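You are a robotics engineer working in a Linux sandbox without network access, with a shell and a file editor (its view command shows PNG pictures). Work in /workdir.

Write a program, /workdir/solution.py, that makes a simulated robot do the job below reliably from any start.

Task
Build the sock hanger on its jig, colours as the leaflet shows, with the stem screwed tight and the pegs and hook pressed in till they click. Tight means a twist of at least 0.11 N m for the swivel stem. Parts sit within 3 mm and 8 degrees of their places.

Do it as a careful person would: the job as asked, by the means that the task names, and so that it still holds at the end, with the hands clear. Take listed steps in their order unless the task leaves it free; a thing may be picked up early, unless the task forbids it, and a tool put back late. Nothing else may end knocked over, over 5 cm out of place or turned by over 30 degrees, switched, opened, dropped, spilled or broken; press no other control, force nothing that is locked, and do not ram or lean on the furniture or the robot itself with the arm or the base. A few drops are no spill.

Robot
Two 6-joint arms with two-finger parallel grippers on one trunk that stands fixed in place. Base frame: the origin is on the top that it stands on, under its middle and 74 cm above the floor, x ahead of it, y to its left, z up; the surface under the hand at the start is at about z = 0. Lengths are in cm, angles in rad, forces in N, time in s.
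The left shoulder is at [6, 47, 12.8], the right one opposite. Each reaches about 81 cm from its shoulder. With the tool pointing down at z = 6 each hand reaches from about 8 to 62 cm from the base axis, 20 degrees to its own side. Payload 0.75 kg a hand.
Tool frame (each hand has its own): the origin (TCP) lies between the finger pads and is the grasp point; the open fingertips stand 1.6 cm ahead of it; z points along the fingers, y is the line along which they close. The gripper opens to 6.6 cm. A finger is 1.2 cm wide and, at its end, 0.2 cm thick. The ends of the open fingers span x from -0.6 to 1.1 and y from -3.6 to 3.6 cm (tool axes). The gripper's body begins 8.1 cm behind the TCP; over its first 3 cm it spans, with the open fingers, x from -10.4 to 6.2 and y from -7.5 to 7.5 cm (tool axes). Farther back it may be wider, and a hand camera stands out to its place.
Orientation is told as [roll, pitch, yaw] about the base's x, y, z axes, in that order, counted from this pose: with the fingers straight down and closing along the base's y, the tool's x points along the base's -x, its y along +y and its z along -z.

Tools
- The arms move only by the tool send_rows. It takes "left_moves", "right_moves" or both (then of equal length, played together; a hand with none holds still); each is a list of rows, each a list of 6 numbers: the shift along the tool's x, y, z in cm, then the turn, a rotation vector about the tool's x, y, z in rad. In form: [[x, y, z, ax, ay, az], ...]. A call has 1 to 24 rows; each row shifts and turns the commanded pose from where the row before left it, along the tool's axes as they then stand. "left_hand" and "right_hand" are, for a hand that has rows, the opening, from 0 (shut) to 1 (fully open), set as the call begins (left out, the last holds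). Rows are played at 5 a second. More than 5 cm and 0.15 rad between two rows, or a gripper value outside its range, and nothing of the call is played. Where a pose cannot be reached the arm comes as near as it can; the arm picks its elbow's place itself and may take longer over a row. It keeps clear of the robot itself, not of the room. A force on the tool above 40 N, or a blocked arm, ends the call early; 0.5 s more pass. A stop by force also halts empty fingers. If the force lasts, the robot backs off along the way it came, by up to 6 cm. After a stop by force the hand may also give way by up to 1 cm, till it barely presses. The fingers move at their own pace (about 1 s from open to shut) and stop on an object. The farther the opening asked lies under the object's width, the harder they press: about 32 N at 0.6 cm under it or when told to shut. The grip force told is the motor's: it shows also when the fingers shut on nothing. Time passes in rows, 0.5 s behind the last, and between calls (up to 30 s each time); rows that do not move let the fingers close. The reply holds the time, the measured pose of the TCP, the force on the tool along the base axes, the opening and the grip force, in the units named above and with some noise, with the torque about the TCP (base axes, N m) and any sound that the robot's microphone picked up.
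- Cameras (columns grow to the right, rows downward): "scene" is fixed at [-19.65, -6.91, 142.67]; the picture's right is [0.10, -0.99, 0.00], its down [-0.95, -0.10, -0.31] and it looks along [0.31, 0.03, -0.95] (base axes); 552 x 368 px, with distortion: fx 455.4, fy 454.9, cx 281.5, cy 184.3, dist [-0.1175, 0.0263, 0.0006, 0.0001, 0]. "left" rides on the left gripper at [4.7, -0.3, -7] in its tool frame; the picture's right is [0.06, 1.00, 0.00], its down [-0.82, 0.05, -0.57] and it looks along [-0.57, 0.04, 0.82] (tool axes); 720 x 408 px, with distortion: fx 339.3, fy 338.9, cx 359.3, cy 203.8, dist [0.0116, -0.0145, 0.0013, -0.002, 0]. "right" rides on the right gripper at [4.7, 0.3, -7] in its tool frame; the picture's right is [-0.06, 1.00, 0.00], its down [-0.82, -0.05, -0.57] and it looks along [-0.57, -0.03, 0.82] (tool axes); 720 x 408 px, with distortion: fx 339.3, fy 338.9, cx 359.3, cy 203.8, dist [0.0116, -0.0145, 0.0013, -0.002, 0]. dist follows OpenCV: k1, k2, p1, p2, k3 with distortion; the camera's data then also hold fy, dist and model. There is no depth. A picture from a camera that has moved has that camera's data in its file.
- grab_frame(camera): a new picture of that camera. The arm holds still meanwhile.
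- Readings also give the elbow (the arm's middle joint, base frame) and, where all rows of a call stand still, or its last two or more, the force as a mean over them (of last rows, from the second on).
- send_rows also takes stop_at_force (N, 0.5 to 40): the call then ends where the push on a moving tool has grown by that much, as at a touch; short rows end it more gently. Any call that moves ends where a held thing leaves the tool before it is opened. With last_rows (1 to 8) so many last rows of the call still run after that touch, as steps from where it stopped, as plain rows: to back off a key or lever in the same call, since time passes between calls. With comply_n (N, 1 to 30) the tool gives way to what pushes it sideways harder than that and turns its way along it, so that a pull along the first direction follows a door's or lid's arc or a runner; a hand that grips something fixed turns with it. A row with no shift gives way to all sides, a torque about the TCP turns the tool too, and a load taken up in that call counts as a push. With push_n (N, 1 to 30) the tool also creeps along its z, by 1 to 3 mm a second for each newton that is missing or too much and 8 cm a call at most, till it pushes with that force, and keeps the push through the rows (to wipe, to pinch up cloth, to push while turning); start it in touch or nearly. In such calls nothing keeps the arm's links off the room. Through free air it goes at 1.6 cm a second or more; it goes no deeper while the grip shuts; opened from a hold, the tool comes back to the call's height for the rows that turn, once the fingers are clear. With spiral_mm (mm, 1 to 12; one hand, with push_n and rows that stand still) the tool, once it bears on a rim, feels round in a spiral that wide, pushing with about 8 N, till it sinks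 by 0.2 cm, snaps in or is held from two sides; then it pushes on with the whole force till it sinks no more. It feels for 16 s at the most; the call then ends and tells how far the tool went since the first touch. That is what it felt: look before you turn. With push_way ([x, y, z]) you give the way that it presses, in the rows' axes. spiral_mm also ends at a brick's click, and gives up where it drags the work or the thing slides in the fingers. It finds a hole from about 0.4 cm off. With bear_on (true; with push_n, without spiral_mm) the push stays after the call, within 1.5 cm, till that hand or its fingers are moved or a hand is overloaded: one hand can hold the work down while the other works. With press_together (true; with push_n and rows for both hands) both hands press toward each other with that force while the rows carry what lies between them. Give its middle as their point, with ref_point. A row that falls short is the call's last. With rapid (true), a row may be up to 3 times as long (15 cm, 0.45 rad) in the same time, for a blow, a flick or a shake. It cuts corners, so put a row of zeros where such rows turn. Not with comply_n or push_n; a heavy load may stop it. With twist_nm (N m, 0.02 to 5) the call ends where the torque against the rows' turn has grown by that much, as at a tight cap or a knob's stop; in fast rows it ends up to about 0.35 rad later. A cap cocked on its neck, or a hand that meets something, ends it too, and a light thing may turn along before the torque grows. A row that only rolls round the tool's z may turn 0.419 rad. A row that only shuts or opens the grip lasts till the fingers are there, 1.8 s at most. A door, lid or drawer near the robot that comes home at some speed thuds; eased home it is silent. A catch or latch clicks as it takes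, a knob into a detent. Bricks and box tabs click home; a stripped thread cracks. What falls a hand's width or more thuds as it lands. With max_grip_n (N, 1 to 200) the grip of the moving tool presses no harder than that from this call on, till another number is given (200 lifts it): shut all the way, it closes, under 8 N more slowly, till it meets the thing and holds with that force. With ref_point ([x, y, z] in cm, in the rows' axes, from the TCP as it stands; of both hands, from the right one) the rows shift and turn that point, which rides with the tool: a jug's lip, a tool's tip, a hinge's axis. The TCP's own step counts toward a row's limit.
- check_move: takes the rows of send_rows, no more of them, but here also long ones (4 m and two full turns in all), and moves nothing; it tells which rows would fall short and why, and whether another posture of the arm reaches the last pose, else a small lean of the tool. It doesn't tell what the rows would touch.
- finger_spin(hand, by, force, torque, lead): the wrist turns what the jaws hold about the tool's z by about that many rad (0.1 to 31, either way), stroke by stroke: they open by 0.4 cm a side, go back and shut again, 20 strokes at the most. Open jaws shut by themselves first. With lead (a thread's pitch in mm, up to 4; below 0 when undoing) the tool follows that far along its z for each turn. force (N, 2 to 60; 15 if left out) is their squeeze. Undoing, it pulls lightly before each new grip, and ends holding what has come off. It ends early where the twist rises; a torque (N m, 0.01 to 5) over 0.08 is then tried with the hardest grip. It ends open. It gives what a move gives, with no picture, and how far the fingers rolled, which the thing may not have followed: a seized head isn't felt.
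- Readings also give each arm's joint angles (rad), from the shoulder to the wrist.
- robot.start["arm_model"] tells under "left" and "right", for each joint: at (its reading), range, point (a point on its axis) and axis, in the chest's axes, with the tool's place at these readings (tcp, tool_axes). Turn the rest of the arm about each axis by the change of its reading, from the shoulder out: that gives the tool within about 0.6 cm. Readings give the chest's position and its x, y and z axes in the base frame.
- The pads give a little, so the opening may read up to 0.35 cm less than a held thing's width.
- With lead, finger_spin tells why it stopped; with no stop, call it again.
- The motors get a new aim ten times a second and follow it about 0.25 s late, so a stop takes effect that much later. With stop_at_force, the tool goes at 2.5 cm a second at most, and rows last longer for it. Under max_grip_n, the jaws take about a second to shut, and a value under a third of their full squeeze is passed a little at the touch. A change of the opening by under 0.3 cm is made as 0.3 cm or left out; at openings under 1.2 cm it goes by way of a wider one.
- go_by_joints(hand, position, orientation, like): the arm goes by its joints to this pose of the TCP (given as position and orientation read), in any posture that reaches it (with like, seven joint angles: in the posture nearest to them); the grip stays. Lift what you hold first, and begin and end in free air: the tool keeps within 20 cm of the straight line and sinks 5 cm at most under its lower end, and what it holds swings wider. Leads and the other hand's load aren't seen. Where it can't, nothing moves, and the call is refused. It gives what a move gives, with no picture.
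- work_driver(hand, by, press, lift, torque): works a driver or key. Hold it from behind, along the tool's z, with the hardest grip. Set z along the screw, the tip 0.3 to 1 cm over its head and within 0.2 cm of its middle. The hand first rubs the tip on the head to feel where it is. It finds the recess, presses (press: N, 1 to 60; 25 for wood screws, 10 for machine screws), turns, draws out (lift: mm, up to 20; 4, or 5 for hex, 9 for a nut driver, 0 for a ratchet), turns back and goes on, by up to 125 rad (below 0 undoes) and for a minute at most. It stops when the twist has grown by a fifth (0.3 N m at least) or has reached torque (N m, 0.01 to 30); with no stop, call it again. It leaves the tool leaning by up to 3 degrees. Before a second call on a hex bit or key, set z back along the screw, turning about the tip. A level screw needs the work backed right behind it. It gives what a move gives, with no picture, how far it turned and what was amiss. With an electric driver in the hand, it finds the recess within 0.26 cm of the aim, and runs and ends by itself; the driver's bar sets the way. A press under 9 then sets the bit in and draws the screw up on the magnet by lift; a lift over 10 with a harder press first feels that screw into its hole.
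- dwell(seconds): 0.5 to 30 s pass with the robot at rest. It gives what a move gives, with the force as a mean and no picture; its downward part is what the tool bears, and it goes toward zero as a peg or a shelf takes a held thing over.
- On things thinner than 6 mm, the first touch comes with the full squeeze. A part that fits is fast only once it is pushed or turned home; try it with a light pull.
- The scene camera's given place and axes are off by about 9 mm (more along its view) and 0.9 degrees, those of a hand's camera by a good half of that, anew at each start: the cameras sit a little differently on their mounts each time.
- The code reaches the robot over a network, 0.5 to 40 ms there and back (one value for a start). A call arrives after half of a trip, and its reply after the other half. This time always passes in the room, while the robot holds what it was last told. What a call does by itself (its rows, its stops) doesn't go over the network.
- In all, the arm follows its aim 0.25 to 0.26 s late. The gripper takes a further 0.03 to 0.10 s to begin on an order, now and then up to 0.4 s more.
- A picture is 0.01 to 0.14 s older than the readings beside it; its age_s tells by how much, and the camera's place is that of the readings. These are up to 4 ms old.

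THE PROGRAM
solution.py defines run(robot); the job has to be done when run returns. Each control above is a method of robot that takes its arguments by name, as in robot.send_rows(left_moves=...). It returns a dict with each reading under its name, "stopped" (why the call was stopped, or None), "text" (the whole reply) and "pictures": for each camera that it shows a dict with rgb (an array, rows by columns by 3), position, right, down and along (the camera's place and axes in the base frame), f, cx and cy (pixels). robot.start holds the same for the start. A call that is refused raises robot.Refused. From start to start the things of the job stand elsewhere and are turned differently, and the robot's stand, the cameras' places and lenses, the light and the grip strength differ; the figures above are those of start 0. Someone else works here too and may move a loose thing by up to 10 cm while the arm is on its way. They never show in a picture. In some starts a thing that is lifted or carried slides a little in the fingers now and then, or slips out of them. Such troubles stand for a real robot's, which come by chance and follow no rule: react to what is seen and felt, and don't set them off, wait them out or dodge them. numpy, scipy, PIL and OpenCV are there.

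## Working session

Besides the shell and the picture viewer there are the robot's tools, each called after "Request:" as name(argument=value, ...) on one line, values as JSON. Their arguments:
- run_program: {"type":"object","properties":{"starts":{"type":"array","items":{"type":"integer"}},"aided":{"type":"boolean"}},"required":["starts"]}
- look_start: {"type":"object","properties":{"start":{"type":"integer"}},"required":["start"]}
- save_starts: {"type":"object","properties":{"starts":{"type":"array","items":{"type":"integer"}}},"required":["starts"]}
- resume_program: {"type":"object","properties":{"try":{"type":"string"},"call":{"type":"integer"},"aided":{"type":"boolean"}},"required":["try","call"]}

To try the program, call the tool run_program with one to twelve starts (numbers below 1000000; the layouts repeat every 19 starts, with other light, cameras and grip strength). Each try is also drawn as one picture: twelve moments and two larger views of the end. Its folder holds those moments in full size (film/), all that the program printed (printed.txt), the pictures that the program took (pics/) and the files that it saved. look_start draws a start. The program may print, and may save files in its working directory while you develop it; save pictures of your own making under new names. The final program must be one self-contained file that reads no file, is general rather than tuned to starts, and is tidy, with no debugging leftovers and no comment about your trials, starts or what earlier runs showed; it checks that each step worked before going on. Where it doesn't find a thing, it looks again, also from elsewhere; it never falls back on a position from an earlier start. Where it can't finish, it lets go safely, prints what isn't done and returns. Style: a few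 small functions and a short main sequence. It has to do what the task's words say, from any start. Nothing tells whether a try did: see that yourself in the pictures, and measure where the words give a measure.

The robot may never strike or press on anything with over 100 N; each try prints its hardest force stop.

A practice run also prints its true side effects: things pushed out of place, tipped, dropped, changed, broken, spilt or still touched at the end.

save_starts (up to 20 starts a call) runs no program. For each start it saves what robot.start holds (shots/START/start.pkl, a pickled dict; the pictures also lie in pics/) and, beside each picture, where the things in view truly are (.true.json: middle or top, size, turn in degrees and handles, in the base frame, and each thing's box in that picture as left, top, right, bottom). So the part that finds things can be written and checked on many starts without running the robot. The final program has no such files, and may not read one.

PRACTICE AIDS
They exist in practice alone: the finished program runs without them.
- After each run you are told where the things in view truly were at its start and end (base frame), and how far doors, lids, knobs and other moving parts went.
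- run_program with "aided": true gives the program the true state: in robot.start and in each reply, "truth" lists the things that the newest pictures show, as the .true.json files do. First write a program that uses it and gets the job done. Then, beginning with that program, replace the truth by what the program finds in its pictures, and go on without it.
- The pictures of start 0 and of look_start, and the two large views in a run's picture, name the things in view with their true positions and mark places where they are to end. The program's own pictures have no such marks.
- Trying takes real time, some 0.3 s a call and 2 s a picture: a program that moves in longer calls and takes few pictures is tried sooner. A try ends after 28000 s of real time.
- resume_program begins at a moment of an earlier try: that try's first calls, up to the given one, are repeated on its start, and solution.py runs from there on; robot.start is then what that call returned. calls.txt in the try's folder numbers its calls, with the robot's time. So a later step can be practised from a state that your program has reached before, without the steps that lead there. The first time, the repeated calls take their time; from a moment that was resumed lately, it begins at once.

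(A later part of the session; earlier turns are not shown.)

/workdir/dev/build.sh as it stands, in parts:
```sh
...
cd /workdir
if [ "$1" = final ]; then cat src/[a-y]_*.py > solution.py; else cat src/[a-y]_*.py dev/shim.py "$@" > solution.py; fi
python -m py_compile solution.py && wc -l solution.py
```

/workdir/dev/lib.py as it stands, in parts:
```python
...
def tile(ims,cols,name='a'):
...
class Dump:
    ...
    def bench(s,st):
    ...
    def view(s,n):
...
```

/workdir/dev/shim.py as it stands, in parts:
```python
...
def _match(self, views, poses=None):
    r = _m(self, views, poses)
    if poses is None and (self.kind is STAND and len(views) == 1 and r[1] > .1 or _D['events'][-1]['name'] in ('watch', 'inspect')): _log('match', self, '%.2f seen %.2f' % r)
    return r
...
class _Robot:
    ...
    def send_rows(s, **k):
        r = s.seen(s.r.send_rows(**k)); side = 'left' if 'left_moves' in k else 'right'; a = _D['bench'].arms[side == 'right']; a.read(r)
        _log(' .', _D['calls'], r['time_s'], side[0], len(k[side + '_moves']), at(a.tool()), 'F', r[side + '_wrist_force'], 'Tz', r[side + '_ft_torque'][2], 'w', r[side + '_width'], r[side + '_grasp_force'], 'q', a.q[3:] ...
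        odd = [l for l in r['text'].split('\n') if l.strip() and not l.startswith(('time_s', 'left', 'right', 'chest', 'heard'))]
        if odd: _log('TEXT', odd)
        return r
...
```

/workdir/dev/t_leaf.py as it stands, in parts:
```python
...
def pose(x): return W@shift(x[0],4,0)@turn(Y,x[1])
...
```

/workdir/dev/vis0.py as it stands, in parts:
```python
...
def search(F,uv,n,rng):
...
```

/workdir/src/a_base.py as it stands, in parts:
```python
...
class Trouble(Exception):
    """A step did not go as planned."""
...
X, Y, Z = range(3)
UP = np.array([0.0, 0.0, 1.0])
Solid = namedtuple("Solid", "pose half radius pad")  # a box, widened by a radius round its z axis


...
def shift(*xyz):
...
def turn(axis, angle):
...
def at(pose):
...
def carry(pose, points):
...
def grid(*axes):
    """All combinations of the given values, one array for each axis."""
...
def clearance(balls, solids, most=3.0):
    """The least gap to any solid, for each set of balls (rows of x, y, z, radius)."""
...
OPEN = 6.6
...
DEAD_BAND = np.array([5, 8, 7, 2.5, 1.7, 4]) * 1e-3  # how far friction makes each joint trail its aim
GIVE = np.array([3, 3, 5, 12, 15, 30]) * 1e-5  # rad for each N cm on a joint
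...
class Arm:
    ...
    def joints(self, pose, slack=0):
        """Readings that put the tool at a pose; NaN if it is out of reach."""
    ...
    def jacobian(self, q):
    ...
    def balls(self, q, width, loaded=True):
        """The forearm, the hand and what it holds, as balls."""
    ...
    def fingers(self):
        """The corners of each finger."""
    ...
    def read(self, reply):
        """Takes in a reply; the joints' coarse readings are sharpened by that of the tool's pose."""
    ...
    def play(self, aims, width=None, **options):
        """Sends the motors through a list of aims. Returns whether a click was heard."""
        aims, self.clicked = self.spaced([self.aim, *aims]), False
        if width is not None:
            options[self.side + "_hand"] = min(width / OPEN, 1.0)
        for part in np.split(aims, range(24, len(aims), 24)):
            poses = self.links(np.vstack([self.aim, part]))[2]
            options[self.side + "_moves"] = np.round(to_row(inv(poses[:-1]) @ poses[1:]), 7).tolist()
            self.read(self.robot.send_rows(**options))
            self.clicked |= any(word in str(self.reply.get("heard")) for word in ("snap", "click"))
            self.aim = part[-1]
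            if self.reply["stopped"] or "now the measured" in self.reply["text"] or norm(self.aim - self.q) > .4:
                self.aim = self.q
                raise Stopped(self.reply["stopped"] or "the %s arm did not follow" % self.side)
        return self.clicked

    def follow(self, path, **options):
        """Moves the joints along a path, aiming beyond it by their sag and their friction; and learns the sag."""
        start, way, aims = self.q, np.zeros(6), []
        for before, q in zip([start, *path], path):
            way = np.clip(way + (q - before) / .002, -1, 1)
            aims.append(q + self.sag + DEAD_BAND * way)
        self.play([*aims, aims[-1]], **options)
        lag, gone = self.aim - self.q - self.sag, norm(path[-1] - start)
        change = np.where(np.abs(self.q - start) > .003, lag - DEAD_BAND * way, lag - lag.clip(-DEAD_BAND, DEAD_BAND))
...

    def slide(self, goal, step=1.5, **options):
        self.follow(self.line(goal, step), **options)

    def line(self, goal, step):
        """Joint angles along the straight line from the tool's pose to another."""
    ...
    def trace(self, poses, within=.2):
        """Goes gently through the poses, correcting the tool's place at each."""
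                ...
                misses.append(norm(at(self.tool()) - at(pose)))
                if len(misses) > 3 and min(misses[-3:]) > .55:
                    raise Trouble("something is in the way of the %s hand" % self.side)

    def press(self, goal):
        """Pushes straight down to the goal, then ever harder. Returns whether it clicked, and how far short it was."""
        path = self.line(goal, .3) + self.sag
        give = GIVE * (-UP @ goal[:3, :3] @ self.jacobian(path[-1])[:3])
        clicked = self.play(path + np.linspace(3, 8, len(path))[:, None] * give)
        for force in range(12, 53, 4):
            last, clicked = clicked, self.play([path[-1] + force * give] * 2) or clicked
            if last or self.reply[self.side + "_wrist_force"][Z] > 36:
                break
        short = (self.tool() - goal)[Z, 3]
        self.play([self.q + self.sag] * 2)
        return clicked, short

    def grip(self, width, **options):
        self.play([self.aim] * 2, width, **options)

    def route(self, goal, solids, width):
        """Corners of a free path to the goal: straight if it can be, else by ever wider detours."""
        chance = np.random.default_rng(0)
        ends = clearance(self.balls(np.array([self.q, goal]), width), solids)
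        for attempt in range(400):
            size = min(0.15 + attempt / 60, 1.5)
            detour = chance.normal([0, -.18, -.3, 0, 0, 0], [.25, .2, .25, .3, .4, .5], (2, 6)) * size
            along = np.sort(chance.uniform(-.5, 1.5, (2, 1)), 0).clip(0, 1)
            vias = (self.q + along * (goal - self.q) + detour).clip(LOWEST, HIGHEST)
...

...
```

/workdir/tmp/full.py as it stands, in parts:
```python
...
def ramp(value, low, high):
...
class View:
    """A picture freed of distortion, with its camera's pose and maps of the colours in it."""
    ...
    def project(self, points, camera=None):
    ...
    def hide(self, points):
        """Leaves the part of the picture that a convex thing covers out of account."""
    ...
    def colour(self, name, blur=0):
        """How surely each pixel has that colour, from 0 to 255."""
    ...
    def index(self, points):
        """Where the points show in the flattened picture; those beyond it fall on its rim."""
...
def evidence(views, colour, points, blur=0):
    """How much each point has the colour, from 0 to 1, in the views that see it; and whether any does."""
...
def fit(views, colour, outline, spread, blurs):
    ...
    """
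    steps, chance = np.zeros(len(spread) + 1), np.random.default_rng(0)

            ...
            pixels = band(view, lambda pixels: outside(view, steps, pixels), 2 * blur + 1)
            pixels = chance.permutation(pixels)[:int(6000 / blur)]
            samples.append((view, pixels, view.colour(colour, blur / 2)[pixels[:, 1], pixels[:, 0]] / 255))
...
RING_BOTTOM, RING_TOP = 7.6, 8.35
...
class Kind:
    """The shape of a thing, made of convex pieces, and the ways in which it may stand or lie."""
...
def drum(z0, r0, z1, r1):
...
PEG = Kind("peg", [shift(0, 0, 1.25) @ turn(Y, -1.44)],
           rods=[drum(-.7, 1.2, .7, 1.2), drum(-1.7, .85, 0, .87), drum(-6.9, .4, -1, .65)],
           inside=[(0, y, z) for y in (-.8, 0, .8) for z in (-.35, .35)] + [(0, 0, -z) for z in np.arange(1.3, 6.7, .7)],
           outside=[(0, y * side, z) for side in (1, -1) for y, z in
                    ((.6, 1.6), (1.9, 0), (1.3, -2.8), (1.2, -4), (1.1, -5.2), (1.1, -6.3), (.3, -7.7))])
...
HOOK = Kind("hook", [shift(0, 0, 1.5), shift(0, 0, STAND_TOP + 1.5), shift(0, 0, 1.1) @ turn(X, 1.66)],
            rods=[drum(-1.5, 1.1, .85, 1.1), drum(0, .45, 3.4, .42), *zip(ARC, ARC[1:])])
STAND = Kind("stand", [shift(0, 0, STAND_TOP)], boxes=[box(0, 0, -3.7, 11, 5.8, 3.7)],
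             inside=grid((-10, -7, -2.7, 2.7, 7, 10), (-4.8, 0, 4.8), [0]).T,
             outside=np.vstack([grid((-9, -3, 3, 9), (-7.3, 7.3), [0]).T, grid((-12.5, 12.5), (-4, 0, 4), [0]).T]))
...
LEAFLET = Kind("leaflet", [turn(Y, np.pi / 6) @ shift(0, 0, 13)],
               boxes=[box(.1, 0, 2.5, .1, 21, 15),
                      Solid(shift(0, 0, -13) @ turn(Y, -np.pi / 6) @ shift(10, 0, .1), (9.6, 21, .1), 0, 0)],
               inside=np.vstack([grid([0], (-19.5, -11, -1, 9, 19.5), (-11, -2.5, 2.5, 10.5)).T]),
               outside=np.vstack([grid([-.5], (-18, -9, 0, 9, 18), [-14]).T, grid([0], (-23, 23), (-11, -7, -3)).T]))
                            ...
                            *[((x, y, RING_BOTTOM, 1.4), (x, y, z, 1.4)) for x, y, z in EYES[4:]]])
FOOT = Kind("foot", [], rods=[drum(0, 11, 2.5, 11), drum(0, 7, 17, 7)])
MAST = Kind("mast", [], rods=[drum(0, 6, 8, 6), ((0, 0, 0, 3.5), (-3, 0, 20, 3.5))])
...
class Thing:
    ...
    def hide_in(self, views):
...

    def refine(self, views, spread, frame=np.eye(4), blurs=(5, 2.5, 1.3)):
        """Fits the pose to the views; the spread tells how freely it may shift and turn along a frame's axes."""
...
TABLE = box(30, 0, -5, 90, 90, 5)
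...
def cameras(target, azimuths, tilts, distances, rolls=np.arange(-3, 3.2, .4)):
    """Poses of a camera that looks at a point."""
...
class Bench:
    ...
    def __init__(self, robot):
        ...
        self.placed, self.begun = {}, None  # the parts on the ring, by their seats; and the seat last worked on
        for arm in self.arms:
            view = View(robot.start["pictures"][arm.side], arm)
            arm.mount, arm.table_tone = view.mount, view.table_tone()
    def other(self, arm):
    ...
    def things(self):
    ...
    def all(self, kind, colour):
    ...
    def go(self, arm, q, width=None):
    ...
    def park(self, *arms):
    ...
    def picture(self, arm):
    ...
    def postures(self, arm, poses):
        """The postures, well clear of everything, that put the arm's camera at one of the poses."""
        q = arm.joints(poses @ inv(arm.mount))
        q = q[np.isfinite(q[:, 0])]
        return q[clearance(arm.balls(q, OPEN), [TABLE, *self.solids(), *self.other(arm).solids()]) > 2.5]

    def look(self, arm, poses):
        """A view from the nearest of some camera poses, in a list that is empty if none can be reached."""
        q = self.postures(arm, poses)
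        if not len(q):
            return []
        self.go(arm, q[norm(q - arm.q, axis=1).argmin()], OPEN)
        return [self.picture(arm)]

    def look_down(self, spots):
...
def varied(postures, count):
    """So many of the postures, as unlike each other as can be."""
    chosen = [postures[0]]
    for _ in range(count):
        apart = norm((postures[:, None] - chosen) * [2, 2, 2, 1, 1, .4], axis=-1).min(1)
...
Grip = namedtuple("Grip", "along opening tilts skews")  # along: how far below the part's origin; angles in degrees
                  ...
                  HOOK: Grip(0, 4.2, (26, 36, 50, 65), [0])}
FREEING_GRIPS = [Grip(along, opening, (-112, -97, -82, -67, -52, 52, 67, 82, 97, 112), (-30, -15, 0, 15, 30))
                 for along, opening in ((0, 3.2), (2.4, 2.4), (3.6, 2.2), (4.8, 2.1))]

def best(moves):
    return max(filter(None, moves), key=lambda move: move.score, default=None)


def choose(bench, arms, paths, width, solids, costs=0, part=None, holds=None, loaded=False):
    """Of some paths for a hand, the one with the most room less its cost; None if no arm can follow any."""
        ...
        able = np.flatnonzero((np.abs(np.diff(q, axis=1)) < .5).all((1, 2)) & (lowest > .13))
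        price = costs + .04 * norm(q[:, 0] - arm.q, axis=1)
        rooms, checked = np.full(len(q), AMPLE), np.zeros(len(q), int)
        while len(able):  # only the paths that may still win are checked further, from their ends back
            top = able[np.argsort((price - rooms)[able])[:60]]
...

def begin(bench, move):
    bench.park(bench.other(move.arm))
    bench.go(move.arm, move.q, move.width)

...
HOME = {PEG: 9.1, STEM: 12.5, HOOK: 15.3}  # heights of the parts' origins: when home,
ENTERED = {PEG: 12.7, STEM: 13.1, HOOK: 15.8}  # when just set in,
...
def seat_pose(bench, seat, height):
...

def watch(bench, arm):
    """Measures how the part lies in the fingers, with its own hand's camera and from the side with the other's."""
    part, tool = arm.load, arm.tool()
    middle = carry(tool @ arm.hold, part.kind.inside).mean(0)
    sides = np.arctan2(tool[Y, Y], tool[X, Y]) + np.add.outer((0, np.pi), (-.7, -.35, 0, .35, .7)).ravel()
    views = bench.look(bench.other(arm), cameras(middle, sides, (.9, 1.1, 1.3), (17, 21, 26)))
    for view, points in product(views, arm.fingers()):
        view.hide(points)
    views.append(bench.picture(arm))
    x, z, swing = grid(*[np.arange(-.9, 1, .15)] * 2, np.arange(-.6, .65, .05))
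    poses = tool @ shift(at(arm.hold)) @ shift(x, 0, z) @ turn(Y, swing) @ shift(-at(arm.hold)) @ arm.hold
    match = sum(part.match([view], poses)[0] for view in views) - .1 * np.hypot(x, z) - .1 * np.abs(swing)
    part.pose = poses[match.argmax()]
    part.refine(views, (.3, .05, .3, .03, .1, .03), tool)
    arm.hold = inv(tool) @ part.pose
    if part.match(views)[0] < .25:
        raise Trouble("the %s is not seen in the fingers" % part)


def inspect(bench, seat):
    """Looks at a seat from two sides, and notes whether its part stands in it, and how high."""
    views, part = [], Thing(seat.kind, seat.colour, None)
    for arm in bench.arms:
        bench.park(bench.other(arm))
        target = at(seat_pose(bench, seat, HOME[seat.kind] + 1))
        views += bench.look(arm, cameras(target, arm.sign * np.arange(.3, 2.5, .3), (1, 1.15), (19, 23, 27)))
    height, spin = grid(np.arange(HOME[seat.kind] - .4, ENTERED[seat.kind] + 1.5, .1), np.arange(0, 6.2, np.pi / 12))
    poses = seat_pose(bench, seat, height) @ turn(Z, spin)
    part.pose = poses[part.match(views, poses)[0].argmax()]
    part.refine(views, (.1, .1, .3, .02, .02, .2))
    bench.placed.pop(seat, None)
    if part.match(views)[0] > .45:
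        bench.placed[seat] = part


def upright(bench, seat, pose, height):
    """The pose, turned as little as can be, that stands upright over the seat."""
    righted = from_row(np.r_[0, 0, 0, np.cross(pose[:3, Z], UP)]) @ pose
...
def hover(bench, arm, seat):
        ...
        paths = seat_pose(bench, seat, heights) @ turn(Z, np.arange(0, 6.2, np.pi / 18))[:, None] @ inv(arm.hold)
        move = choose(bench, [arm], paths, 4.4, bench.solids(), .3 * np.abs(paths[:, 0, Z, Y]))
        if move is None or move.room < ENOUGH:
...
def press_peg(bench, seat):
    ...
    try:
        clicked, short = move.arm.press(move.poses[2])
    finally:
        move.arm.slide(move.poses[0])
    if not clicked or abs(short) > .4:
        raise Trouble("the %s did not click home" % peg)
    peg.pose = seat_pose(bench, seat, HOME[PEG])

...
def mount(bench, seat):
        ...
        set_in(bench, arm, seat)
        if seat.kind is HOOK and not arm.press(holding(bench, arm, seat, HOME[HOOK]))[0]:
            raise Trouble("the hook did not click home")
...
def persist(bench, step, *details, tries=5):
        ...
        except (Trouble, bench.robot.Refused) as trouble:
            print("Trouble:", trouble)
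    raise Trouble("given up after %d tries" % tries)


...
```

```bash
cd /workdir; sed -n 380,395p runs/025_start10/log.txt | sed 's/  */ /g' | grep -v plan_pick | awk '$1=="miss"{printf " %s",$0;next}{printf "\n%s",substr($0,1,130)}'; echo; n=$(grep -n "held thing left" runs/025_start5/log.txt | head -1 | cut -d: -f1); sed -n $((n-16)),$((n+14))p runs/025_start5/log.txt | sed 's/  */ /g' | grep -v TEXT | awk '$1=="miss"{printf " %s",$0;next}{printf "\n%s",substr($0,1,140)}'; n=$(grep -n "passed its limit" runs/025_start5/log.txt | head -1 | cut -d: -f1); sed -n $((n-10)),$((n+9))p runs/025_start5/log.txt | sed 's/  */ /g' | grep -v TEXT| cut -c1-130; grep -h "match wood" runs/025*/log.txt | awk '{printf "%.2f/%.2f ", $(NF-2)/$NF, $NF}' | cut -c1-900
```

```text
 . 210 346.3 l 3 [25.66 14.78 4.11] F [0.1, -0.1, -1.3] Tz 0.01 w 3.33 0.1 q [-0.03 1.02 -0.58]   miss [-0.01 0.01 -0.04]
 . 211 348.2 l 5 [25.85 14.64 2.52] F [1.0, -1.1, 2.9] Tz 0.01 w 3.33 0.1 q [-0.03 0.97 -0.58]   miss [ 0.18 -0.15 0.38]
 . 212 349.6 l 4 [25.68 14.73 2.24] F [0.0, -0.3, 2.1] Tz -0.01 w 3.33 0.1 q [-0.02 0.96 -0.58]   miss [ 0.01 -0.06 0.09]
 . 213 350.7 l 2 [25.69 14.77 2.2 ] F [0.4, -2.0, 5.2] Tz 0.03 w 2.46 33.4 q [-0.02 0.96 -0.58] 
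 > plan_lift left call 213 ev 44
 < plan_lift arr [-3.7 -1.53 10. ] cpu 0.7
 . 214 353.8 l 7 [24.41 14.94 3.63] F [2.6, 7.9, -3.8] Tz 0.34 w 2.46 32.9 q [-0.04 1.02 -0.91]   miss [ 1.31 1.24 -0.57]
 . 215 355.3 l 5 [21.93 12.81 4.5 ] F [-0.1, 1.3, -2.5] Tz 0.08 w 2.46 33.3 q [-0.02 1.01 -0.93]   miss [-1.17 -0.89 0.3 ]
 . 216 357.0 l 5 [22.19 13.13 4.39] F [0.2, -1.2, 1.3] Tz 0.02 w 2.46 32.8 q [-0.03 1.01 -0.92]   miss [-0.91 -0.57 0.19]
 !! take Trouble('something is in the way of the left hand')

 . 634 1014.3 l 5 [22.16 12.01 3.88] F [-0.3, 0.2, 1.0] Tz 0.03 w 3.3 0.0 q [-0.41 0.86 -1.59]   miss [ 0.04 -0.04 -0.05]
 . 635 1015.9 l 5 [22.81 12.03 2. ] F [0.8, -1.0, 2.0] Tz 0.04 w 3.3 0.0 q [-0.42 0.8 -1.58]   miss [ 0.05 -0. -0.04]
 . 636 1017.2 l 2 [22.87 12.05 1.96] F [-0.8, -0.9, 2.8] Tz -0.01 w 2.24 28.9 q [-0.42 0.8 -1.58] 
 > plan_lift left call 636 ev 134
 < plan_lift arr [ 0. 0. 10.] cpu 0.1
 . 637 1019.3 l 5 [22.86 12.2 3.67] F [0.1, 0.2, -3.2] Tz 0.0 w 2.24 29.1 q [-0.41 0.85 -1.6 ]   miss [-0.02 0.15 -0.29]
 . 638 1021.2 l 6 [22.78 12.09 6.51] F [-0.8, 0.5, -3.0] Tz 0.02 w 2.24 28.8 q [-0.37 0.93 -1.66]   miss [-0.09 0.04 0.05]
 . 639 1023.0 l 5 [22.78 11.98 11.99] F [-0.4, -0.3, -1.8] Tz 0.02 w 0.0 22.7 q [-0.34 1.09 -1.73] STOP stopped in row 5 (left hand): the he  miss [-0.1 -0.07 0.03]
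 !! take Stopped('stopped in row 5 (left hand): the held thing left the tool; the commanded pose is now the measured one')
 !! fetch Stopped('stopped in row 5 (left hand): the held thing left the tool; the commanded pose is now the measured one')
!! mount Stopped('stopped in row 5 (left hand): the held thing left the tool; the commanded pose is now the measured one')
> clear_hands call 639 ev 135
 . 640 1023.9 l 2 [22.75 12. 11.98] F [-0.2, 0.4, -0.3] Tz 0.01 w 0.0 22.5 q [-0.33 1.09 -1.73] 
 . 641 1029.3 l 24 [34.94 38.33 31.98] F [0.6, -0.3, -2.7] Tz -0.02 w 0.0 22.9 q [-0.01 1.61 -0.28] 
 . 642 1030.8 l 5 [33.18 42.75 34.96] F [-0.8, -0.2, -2.7] Tz 0.0 w 0.0 22.3 q [ 0.04 1.7 -0.02] 
> mount white peg(11.5,0.0) call 642 ev 136
 > inspect white peg(11.5,0.0) call 642 ev 137 . 135 228.9 r 16 [39.79 -0.89 11.92] F [2.0, 3.4, 12.4] Tz -0.01 w 0.88 0.6 q [-0.02 1.43 0.92] 
 . 136 229.9 r 2 [39.79 -0.89 11.7 ] F [2.5, 2.0, 13.1] Tz 0.01 w 0.88 0.0 q [-0.02 1.42 0.92] 
 . 137 230.8 r 2 [39.8 -0.94 11.61] F [-2.0, -2.3, 13.3] Tz -0.01 w 0.82 0.0 q [-0.02 1.42 0.92] 
 . 138 231.8 r 2 [39.81 -0.93 11.61] F [0.8, 0.3, 17.1] Tz -0.04 w 0.82 0.1 q [-0.02 1.42 0.92] 
 . 139 232.7 r 2 [39.81 -0.94 11.6 ] F [2.6, 2.6, 20.8] Tz -0.04 w 0.82 0.2 q [-0.02 1.42 0.92] 
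 . 140 233.7 r 2 [39.81 -0.99 11.57] F [3.1, 2.7, 20.3] Tz -0.05 w 0.75 0.1 q [-0.02 1.41 0.92] 
 . 141 234.6 r 2 [39.81 -1. 11.56] F [1.6, 2.0, 23.4] Tz -0.03 w 0.75 0.0 q [-0.02 1.41 0.92] 
 . 142 235.6 r 2 [39.81 -1.01 11.55] F [4.4, 4.5, 29.1] Tz -0.04 w 0.75 0.1 q [-0.02 1.41 0.92] 
 . 143 236.5 r 2 [39.82 -1.02 11.54] F [5.7, 6.6, 34.5] Tz -0.06 w 0.75 0.0 q [-0.02 1.41 0.92] 
 . 144 237.4 r 2 [39.82 -1.05 11.54] F [2.4, 4.0, 34.5] Tz -0.06 w 0.71 0.0 q [-0.02 1.42 0.92] 
 . 145 238.4 r 2 [39.83 -0.97 11.57] F [0.9, 0.6, 2.5] Tz -0.01 w 0.85 0.0 q [-0.02 1.41 0.92] STOP stopped in row 2 (right hand):
 !! press Stopped('stopped in row 2 (right hand): the force on the tool passed its limit at 40 N (the readings are from after the 
 . 146 240.1 r 6 [39.85 -0.88 18.59] F [-5.0, -6.7, -4.5] Tz -0.04 w 0.88 0.0 q [-0.02 1.7 0.92] 
 miss [-0.14 -0.14 0.33]
 !! press_peg Stopped('stopped in row 2 (right hand): the force on the tool passed its limit at 40 N (the readings are from after 
!! mount Stopped('stopped in row 2 (right hand): the force on the tool passed its limit at 40 N (the readings are from after the s
> clear_hands call 146 ev 18
 . 147 244.1 r 17 [ 33.47 -42.79 34.34] F [2.5, 1.2, 3.1] Tz 0.0 w 0.88 0.1 q [ 0.03 1.68 -0.02] 
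0.87/0.56 0.79/0.28 1.00/0.56 0.99/0.94 0.94/0.33 0.92/0.39 0.99/0.67 0.68/0.44 0.36/0.11 0.94/0.33 0.12/0.17 1.00/0.50 0.87/0.94 1.00/0.22 0.61/0.67 0.80/0.56 0.39/0.44 0.12/0.17 0.59/0.17 0.36/0.11 -0.27/0.11 0.92/0.61 0.71/0.28 1.00/0.56 0.97/0.94 0.91/0.33 0.95/0.39 0.94/0.67 0.68/0.44 0.59/0.17 0.05/0.22 -0.91/0.11 0.60/0.50 0.71/0.94 0.39/0.28 0.92/0.50 0.91/0.67 0.86/0.50 0.12/0.17 0.27/0.11 0.97/0.33 0.36/0.22 0.36/0.11 0.92/0.61 0.93/0.28 1.00/0.61 1.00/0.94 1.00/0.39 0.92/0.39 0.64/0.39 0.59/0.56 0.36/0.11 0.46/0.28 0.53/0.17 0.34/0.44 0.69/0.72 0.36/0.22 1.00/0.56 1.00/0.50 0.98/0.56 1.00/0.39 1.00/0.22 -0.27/0.11 0.82/0.56 1.00/0.28 1.00/0.50 1.00/0.94 0.94/0.33 0.97/0.39 0.68/0.44 0.55/0.56 0.27/0.11 1.00/0.33 0.12/0.17 0.86/0.50 0.83/0.94 1.00/0.22 0.63/0.67 0.79/0.56 0.39/0.44 0.12/0.17 0.59/0.17 -0.27/0.11 0.92/0.61 0.79/0.28 1.00/0.61 1.00/0.94 1.00/0.33 0.95/0.39 0.64/0
```

```bash
cd /workdir; cat > dev/presses.py <<'EOF'
import re,sys,glob,numpy as np
for f in sorted(glob.glob('runs/%s*/log.txt'%sys.argv[1])):
    L=[l for l in open(f) if 'TEXT' not in l];num=lambda s:np.array(re.findall(r'-?[0-9]+\.?[0-9]*',s),float)
    for i,l in enumerate(L):
        if l.strip().startswith('> press '):
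            miss=num(L[i-1]) if 'miss' in L[i-1] else np.zeros(3);p0=num(re.search(r'\[.*?\]',L[i-2] if 'miss' in L[i-1] else [x for x in L[:i] if x.strip().startswith('. ')][-1])[0])-miss;o=[]
            for m in L[i+1:]:
                if not m.strip().startswith('. '): break
                p,F=[num(x) for x in re.findall(r'\[.*?\]',m)[:2]];o.append('%.2f/%d%s'%(p[2],F[2],'!' if 'HEARD' in m else ''));d=p-p0 if 'HEARD' in m or len(o)==1 else d
            print(f[5:16],l.split()[2][0],'off %.2f %.2f'%tuple(d[:2]),' '.join(o[:-1]))
EOF
python dev/presses.py 025; cat > dev/t_tmp.py <<'EOF'
exec(open('dev/lib.py').read())
D=Dump('025_start10');b=D.bench(44);st=[t for t in b.loose if t.kind is STAND and t.pose[1,3]>0][0];c=at(st.pose)-[0,0,4];S=[]
for n in range(len(D.d['views'])):
    v=D.view(n);d=at(v.pose)-c;p=v.project(c[None])[0]
    if 120<p[0]<600 and 60<p[1]<350 and norm(d)<48 and (inv(v.pose)@np.r_[c,1])[2]>0: S.append((d[2]/norm(d),n))
n0=D.ev[42]['view']-1;print(sorted(S)[:5],n0)
tile([D.view(n).rgb[...,::-1] for n in [x[1] for x in sorted(S)[:3]]+[n0]],2)
EOF
OMP_NUM_THREADS=1 python dev/t_tmp.py
```

```text
025_start10 l off -0.01 0.12 12.12/14 11.95/14 11.83/17 11.41/19! 11.41/21
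025_start10 l off -0.14 -0.10 11.98/12 11.86/14 11.52/12! 11.41/16
025_start10 r off 0.19 -0.06 12.22/13 11.94/13 11.72/13 11.50/15! 11.49/19
025_start10 r off 0.04 -0.04 12.35/10 12.15/11 12.01/15 11.94/19 11.61/18! 11.54/20
025_start2/ l off 0.07 0.19 12.31/14 11.96/13 11.54/11! 11.46/16
025_start2/ l off -0.10 0.10 12.12/9 11.96/13 11.46/14! 11.47/16
025_start2/ r off -0.09 -0.19 12.03/14 11.83/12 11.74/14 11.35/16! 11.34/19
025_start5/ r off -0.19 -0.15 11.92/12 11.70/13 11.61/13 11.61/17 11.60/20 11.57/20 11.56/23 11.55/29 11.54/34 11.54/34
025_start5/ r off -0.04 -0.16 11.64/9 11.63/6 11.63/11 11.62/15 11.63/15 11.60/22! 11.59/21
025_start5/ r off -0.02 -0.08 12.11/13 12.10/13 11.85/15 11.81/15 11.42/17! 11.42/19
025_start5/ r off -0.04 -0.13 12.18/15 11.94/14 11.86/17 11.56/17 11.45/20! 11.43/22
025_start5/ r off -0.04 -0.11 12.35/9 11.87/9 11.69/11 11.47/15! 11.45/17
025_start6/ l off 0.06 0.12 11.82/8 11.52/9! 11.42/8
025_start6/ l off -0.02 0.05 12.05/12 11.84/12 11.48/13! 11.45/16
025_start6/ r off 0.12 -0.23 12.10/9 11.95/13 11.79/12 11.41/12! 11.36/17
025_start6/ r off 0.01 -0.25 12.02/9 11.99/11 11.84/11 11.41/12! 11.38/15
[(np.float64(0.49354946023222457), 47), (np.float64(0.5673023193747959), 45), (np.float64(0.5678550060334209), 115), (np.float64(0.5707676767186272), 165), (np.float64(0.5713856988593115), 140)] 55
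```

View /workdir/tmp/a.png

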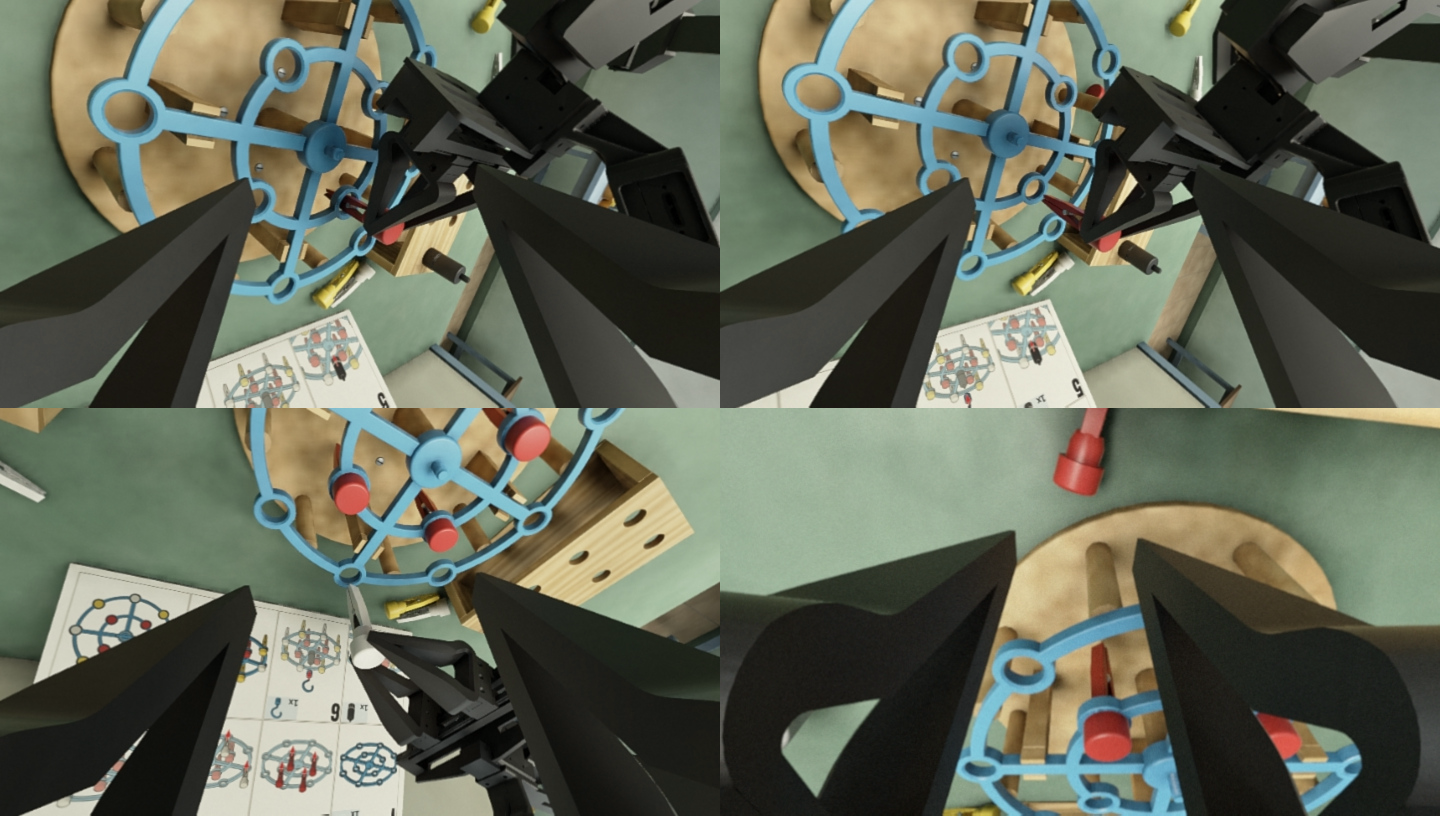

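```bash
cd /workdir; cat > dev/ed.py <<'EOF'
class Ed:
    def __init__(s,p): s.p='/workdir/'+p;s.s=open(s.p).read()
    def rep(s,a,b):
        assert s.s.count(a)>=1,a
        s.s=s.s.replace(a,b);s.w()
    def cut(s,a,b,new):
        i=s.s.index(a);j=s.s.index(b,i) if b else len(s.s);s.s=s.s[:i]+new+s.s[j:];s.w()
    def w(s): open(s.p,'w').write(s.s)
A,B,C,D,E,F=[Ed('src/'+n+'.py') for n in 'a_base b_vision c_things d_bench e_handling f_job'.split()];S=Ed('dev/shim.py')
EOF
python - <<'EOF'
exec(open('dev/ed.py').read())
A.rep('''or "now the measured" in self.reply["text"] or''','''or "out of reach" in self.reply["text"] or''')
A.cut("        lag, gone = self.aim","    def slide(",'''        lag, gone = self.aim - self.q - self.sag, norm((path[-1] - start)[:5])
        change = np.where(np.abs(self.q - start) > .003, lag - DEAD_BAND * way, lag - lag.clip(-DEAD_BAND, DEAD_BAND))
        if norm(self.reply[self.side + "_wrist_force"]) < 14:
            self.sag = self.sag + np.clip(min(.6 + gone, 1) * change, -.008 - .05 * gone, .008 + .05 * gone)

''')
A.rep("if len(misses) > 3 and min(misses[-3:]) > .55:","if len(misses) > 3 and misses[-1] > max(.55, .7 * misses[-3]):")
A.cut("    def press(","    def grip(",'''    def press(self, goal):
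        """Pushes straight down to the goal and ever harder, if need be afresh. Returns whether it clicked there."""
        for most in (24, 29, 34):
            path = self.line(goal, .3) + self.sag
            give = GIVE * (-UP @ goal[:3, :3] @ self.jacobian(path[-1])[:3])
            clicked = self.play(path + np.linspace(3, 8, len(path))[:, None] * give)
            for force in range(12, 53, 4):
                short = (self.tool() - goal)[Z, 3]
                if short < -.5 or self.reply[self.side + "_wrist_force"][Z] > most:
                    break
                if clicked:
                    self.play([path[-1] + force * give] * 2)
                    break
                clicked = self.play([path[-1] + force * give] * 2)
            self.play([self.q + self.sag] * 2)
            if clicked or abs(short) > .8:
                break
            self.trace([shift(0, 0, short + .4) @ goal], .1)
        return clicked and abs(short) < .5

''')
A.rep("        chance = np.random.default_rng(0)\n        ends","        ends")
A.rep("chance.normal([0, -.18","CHANCE.normal([0, -.18");A.rep("chance.uniform(-.5, 1.5","CHANCE.uniform(-.5, 1.5")
A.rep("UP = np.array([0.0, 0.0, 1.0])\n","UP = np.array([0.0, 0.0, 1.0])\nCHANCE = np.random.default_rng(0)\n")
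B.rep("steps, chance = np.zeros(len(spread) + 1), np.random.default_rng(0)","steps = np.zeros(len(spread) + 1)");B.rep("chance.permutation","CHANCE.permutation")
B.rep('''    "wood":''','''    "shaded white": lambda r, b, light: [ramp(r + b, .07, .22), ramp(b - .5 * r, -.2, -.08),
                                         ramp(r - .5 * b, -.12, -.02), ramp(light, -1.3, -.9)],
    "wood":''')
C.rep('''FOOT = Kind("foot", [], rods=[drum(0, 11, 2.5, 11), drum(0, 7, 17, 7)])''','''FOOT = Kind("foot", [], rods=[drum(0, 7, 17, 7)], boxes=[Solid(shift(0, 0, 0), (3, 2, 9), 8.8, 0)])''')
C.rep('''    def refine(''','''    def lacks(self, view):
        """How much of the thing is in view but has not its colour."""
        inside, seen = evidence([view], self.colour, carry(self.pose, self.kind.inside))
        return np.mean(seen & (inside < .2))

    def refine(''')
D.rep('''    def look(self, arm, poses):
        """A view from the nearest of some camera poses, in a list that is empty if none can be reached."""
        q = self.postures(arm, poses)
        if not len(q):
            return []
        self.go(arm, q[norm(q - arm.q, axis=1).argmin()], OPEN)
        return [self.picture(arm)]
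''','''    def look(self, arm, poses, costs=0):
        """A view from the best of some camera poses, in a list that is empty if none can be reached."""
        q = self.postures(arm, poses)
        costs = costs + .1 * norm(q - arm.q, axis=1)
        if np.isnan(costs).all():
            return []
        self.go(arm, q[np.nanargmin(costs)], OPEN)
        return [self.picture(arm)]

    def look_across(self, arm, part, sides):
        """A view from one of some sides on a part above the ring, with nothing before it nor the leaflet behind."""
        points = carry(part.pose, part.kind.balls[[0, len(part.kind.balls) // 2, -1], :3])
        points[:, Z] = np.maximum(points[:, Z], RING_TOP + 1)
        poses = cameras(points.mean(0), sides, (.85, 1, 1.15), (18, 22, 27))

        def blocked(solids, shares):
            spots = np.linspace(*shares, 12)[:, None] * (at(poses)[:, None, None] - points[:, None]) + points[:, None]
            return np.mean(clearance(np.insert(spots, 3, 0, -1), solids) < 0, 1)
        holder, leaflet = self.other(arm), self.all(LEAFLET, "white")[0]
        before = [*self.solids([part]), *(solid._replace(pad=.3) for solid in holder.solids()[3:6])]
        costs = 3 * blocked(before, (.1, .9)) + 2 * blocked(leaflet.solids(2.5), (0, -1.8))
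        views = self.look(arm, poses, costs + .03 * norm(at(poses) - points[0], axis=1) + .5 * poses[:, Z, Z] ** 2)
        if part.colour == "white":
            leaflet.hide_in(views)
        for view in views:
            view.colour("shaded white")
            view.maps["white"] = view.maps["shaded white"]
        return views
''')
D.rep('''        """The postures, well clear of everything, that put the arm's camera at one of the poses."""
        q = arm.joints(poses @ inv(arm.mount))
        q = q[np.isfinite(q[:, 0])]
        return q[clearance(arm.balls(q, OPEN), [TABLE, *self.solids(), *self.other(arm).solids()]) > 2.5]
''','''        """The postures that put the arm's camera at the poses; NaN unless they are well clear of everything."""
        q, solids = arm.joints(poses @ inv(arm.mount)), [TABLE, *self.solids(), *self.other(arm).solids()]
        able = np.flatnonzero(np.isfinite(q[:, 0]))
        q[able[clearance(arm.balls(q[able], OPEN), solids) < 2.5]] = np.nan
        return q
''')
D.rep("    chosen = [postures[0]]\n","    postures = postures[np.isfinite(postures[:, 0])]\n    chosen = [postures[0]]\n")
D.rep("        for arm in self.arms:\n            view = View(","        self.move, self.failed = None, []  # the move last begun, and those that led to trouble\n        for arm in self.arms:\n            view = View(")
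E.rep('''        price = costs + .04 * norm(q[:, 0] - arm.q, axis=1)
''','''        price = costs + .04 * norm(q[:, 0] - arm.q, axis=1)
        price += .4 * sum(norm(q[:, 0] - move.q, axis=1) < .4 for move in bench.failed if move.arm is arm)
''')
E.rep("def begin(bench, move):\n","def begin(bench, move):\n    bench.move = move\n")
E.cut("FREEING_GRIPS =","\n\n\ndef best",'''ANY_TILT = (-112, -97, -82, -67, -52, 52, 67, 82, 97, 112)
FREEING_GRIPS = [Grip(0, 3.2, ANY_TILT, [0]),
                 *(Grip(along, 2.2, ANY_TILT, (-30, -15, 0, 15, 30)) for along in (2.4, 3.6, 4.8))]''')
F.rep('''            print("Trouble:", trouble)
''','''            print("Trouble:", trouble)
            bench.failed += [bench.move] if bench.move else []
''')
F.cut("def watch(","def upright(",'''def watch(bench, arm):
    """Measures how the part lies in the fingers, from the side with the other hand's camera."""
    part, tool = arm.load, arm.tool()
    part.pose, across = tool @ arm.hold, np.arctan2(tool[Y, Y], tool[X, Y])
    for spread in (.6, 1.1):
        sides = across + np.add.outer((0, np.pi), np.linspace(-spread, spread, 7)).ravel()
        views = bench.look_across(bench.other(arm), part, sides)
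        if views:
            break
    for view, points in product(views, arm.fingers()):
        view.hide(points)
    x, z, swing = grid(*[np.arange(-1.2, 1.3, .15)] * 2, np.arange(-1.2, 1.25, .05))
    poses = tool @ shift(at(arm.hold)) @ shift(x, 0, z) @ turn(Y, swing) @ shift(-at(arm.hold)) @ arm.hold
    part.pose = poses[np.argmax(part.match(views, poses)[0] - .1 * np.hypot(x, z) - .1 * np.abs(swing))]
    part.refine(views, (.3, .03, .3, .02, .1, .02), tool)
    match, seen = part.match(views)
    if match <= .35 * seen:
        raise Trouble("the %s is not seen in the fingers" % part)
    arm.hold = inv(tool) @ part.pose


def inspect(bench, seat):
    """Looks at a seat from two sides, and notes whether its part stands in it, and how high."""
    views, part = [], Thing(seat.kind, seat.colour, seat_pose(bench, seat, ENTERED[seat.kind]))
    bench.placed[seat] = part
    for arm in bench.arms:
        bench.park(bench.other(arm))
        views += bench.look_across(arm, part, arm.sign * np.arange(.3, 2.5, .2))
    height, spin = grid(np.arange(HOME[seat.kind] - .4, ENTERED[seat.kind] + 1.5, .1), np.arange(0, 6.2, np.pi / 12))
    poses = seat_pose(bench, seat, height) @ turn(Z, spin)
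    part.pose = poses[part.match(views, poses)[0].argmax()]
    part.refine(views, (.1, .1, .3, .02, .02, .2))
    if part.match(views)[0] < .4:
        del bench.placed[seat]


''')
F.rep('''        clicked, short = move.arm.press(move.poses[2])
    finally:
        move.arm.slide(move.poses[0])
    if not clicked or abs(short) > .4:
        raise Trouble("the %s did not click home" % peg)
''','''        if not move.arm.press(move.poses[2]):
            raise Trouble("the %s did not click home" % peg)
    finally:
        move.arm.slide(move.poses[0])
''')
F.rep("HOME[HOOK]))[0]:","HOME[HOOK])):")
F.rep("move = choose(bench, [arm], paths, 4.4, bench.solids(), .3 * np.abs(paths[:, 0, Z, Y]))",
      "beside = np.abs(paths[:, 0, X, Y]) * (seat.colour == \"white\" and seat.x > -1)  # not to be seen against the leaflet\n        move = choose(bench, [arm], paths, 4.4, bench.solids(), .3 * beside)")
S.rep("""not l.startswith(('time_s', 'left', 'right', 'chest', 'heard'))]""","""not l.startswith(('time_s', 'left_', 'right_', 'left joints', 'right joints', 'chest', 'heard', 'stops so', 'stopped'))]""")
S.rep("(self.kind is STAND and len(views) == 1 and r[1] > .1 or _D['events'][-1]['name'] in ('watch', 'inspect'))","_D['events'][-1]['name'] in ('watch', 'inspect')")
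EOF
cat > dev/t_tmp.py <<'EOF'
exec(open('dev/lib.py').read())
import collections;R=collections.defaultdict(list)
for run in ('025_start5','025_start10','025_start6','025_start2','023_start10'):
    D=Dump(run)
    for i,e in enumerate(D.ev):
        if e['name']=='check':
            b=D.bench(i);v=D.view(e['view']-1)
            for t in b.things():
                if t in b.loose and t.kind is not PEG and t.match([v])[1]>0: R[run[:3],t.kind.name].append((round(t.lacks(v),2),round(t.match([v])[1],2)))
                t.hide_in([v])
for k,x in R.items(): print(k,len(x),[(float(a),float(b)) for a,b in sorted(x)[::-1][:9]])
EOF
OMP_NUM_THREADS=1 python dev/t_tmp.py;(OMP_NUM_THREADS=1 python dev/t_plan2.py 0 1 2 3 4 5 > tmp/o1 & OMP_NUM_THREADS=1 python dev/t_plan2.py 6 7 8 9 10 11 > tmp/o2; wait); cat tmp/o1 tmp/o2 | sed 's/t0.8/t/g; s/f0.8/f/g; s/(\[[^)]*)//g'
```

```text
('025', 'stand') 18 [(0.0, 0.28), (0.0, 0.22), (0.0, 0.22), (0.0, 0.17), (0.0, 0.17), (0.0, 0.17), (0.0, 0.11), (0.0, 0.11), (0.0, 0.11)]
('025', 'leaflet') 7 [(0.05, 0.05), (0.0, 0.05), (0.0, 0.05), (0.0, 0.05), (0.0, 0.05), (0.0, 0.05), (0.0, 0.05)]
('023', 'stand') 1 [(0.0, 0.28)]
0 7 f f f f0.4 t t f f0.3 t t0.6 f0.5 p0.8 t t
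1 10 t t f f t t p0.8 p0.8 t t p0.8 p0.7 t t
2 5 t f f0.7 f0.7 t f f f t f f f0.6 t t
3 6 t t t f t0.5 f f p0.1 t f f0.7 f0.5 t t
4 9 f f p0.8 t f f p0.4 t0.4 f f p0.8 t t
5 4 t t f f0.7 t f f p0.8 t t t0.7 f t t
6 4 t t0.6 t f0.7 t t t t t f0.6 f0.7 p0.8 t t
7 5 t f f0.6 f t t t f0.7 t t0.7 f0.5 p0.8 t t
8 7 t f f p0.8 t0.7 t t0.4 t0.7 f f p0.2 f-0.3 t t
9 6 t t0.5 f f t f0.7 f0.7 f t t0.4 f p0.2 t t
10 4 t f0.7 f f0.6 t t0.7 t0.6 f t f f f0.6 t t
11 6 f f FAIL t t f f0.6 f f f0.6 f0.7 t t
```

```bash
cd /workdir; ls; wc -l src/*.py; cat dev/build.sh
```

```text
__pycache__
dev
pics
runs
shots
solution.py
src
start0
tmp
  321 src/a_base.py
  210 src/b_vision.py
  127 src/c_things.py
  197 src/d_bench.py
  206 src/e_handling.py
  251 src/f_job.py
 1312 total
#!/bin/sh
# dev build: sh dev/build.sh [extra files]; final build: sh dev/build.sh final
cd /workdir
if [ "$1" = final ]; then cat src/[a-y]_*.py > solution.py; else cat src/[a-y]_*.py dev/shim.py "$@" > solution.py; fi
python -m py_compile solution.py && wc -l solution.py
```

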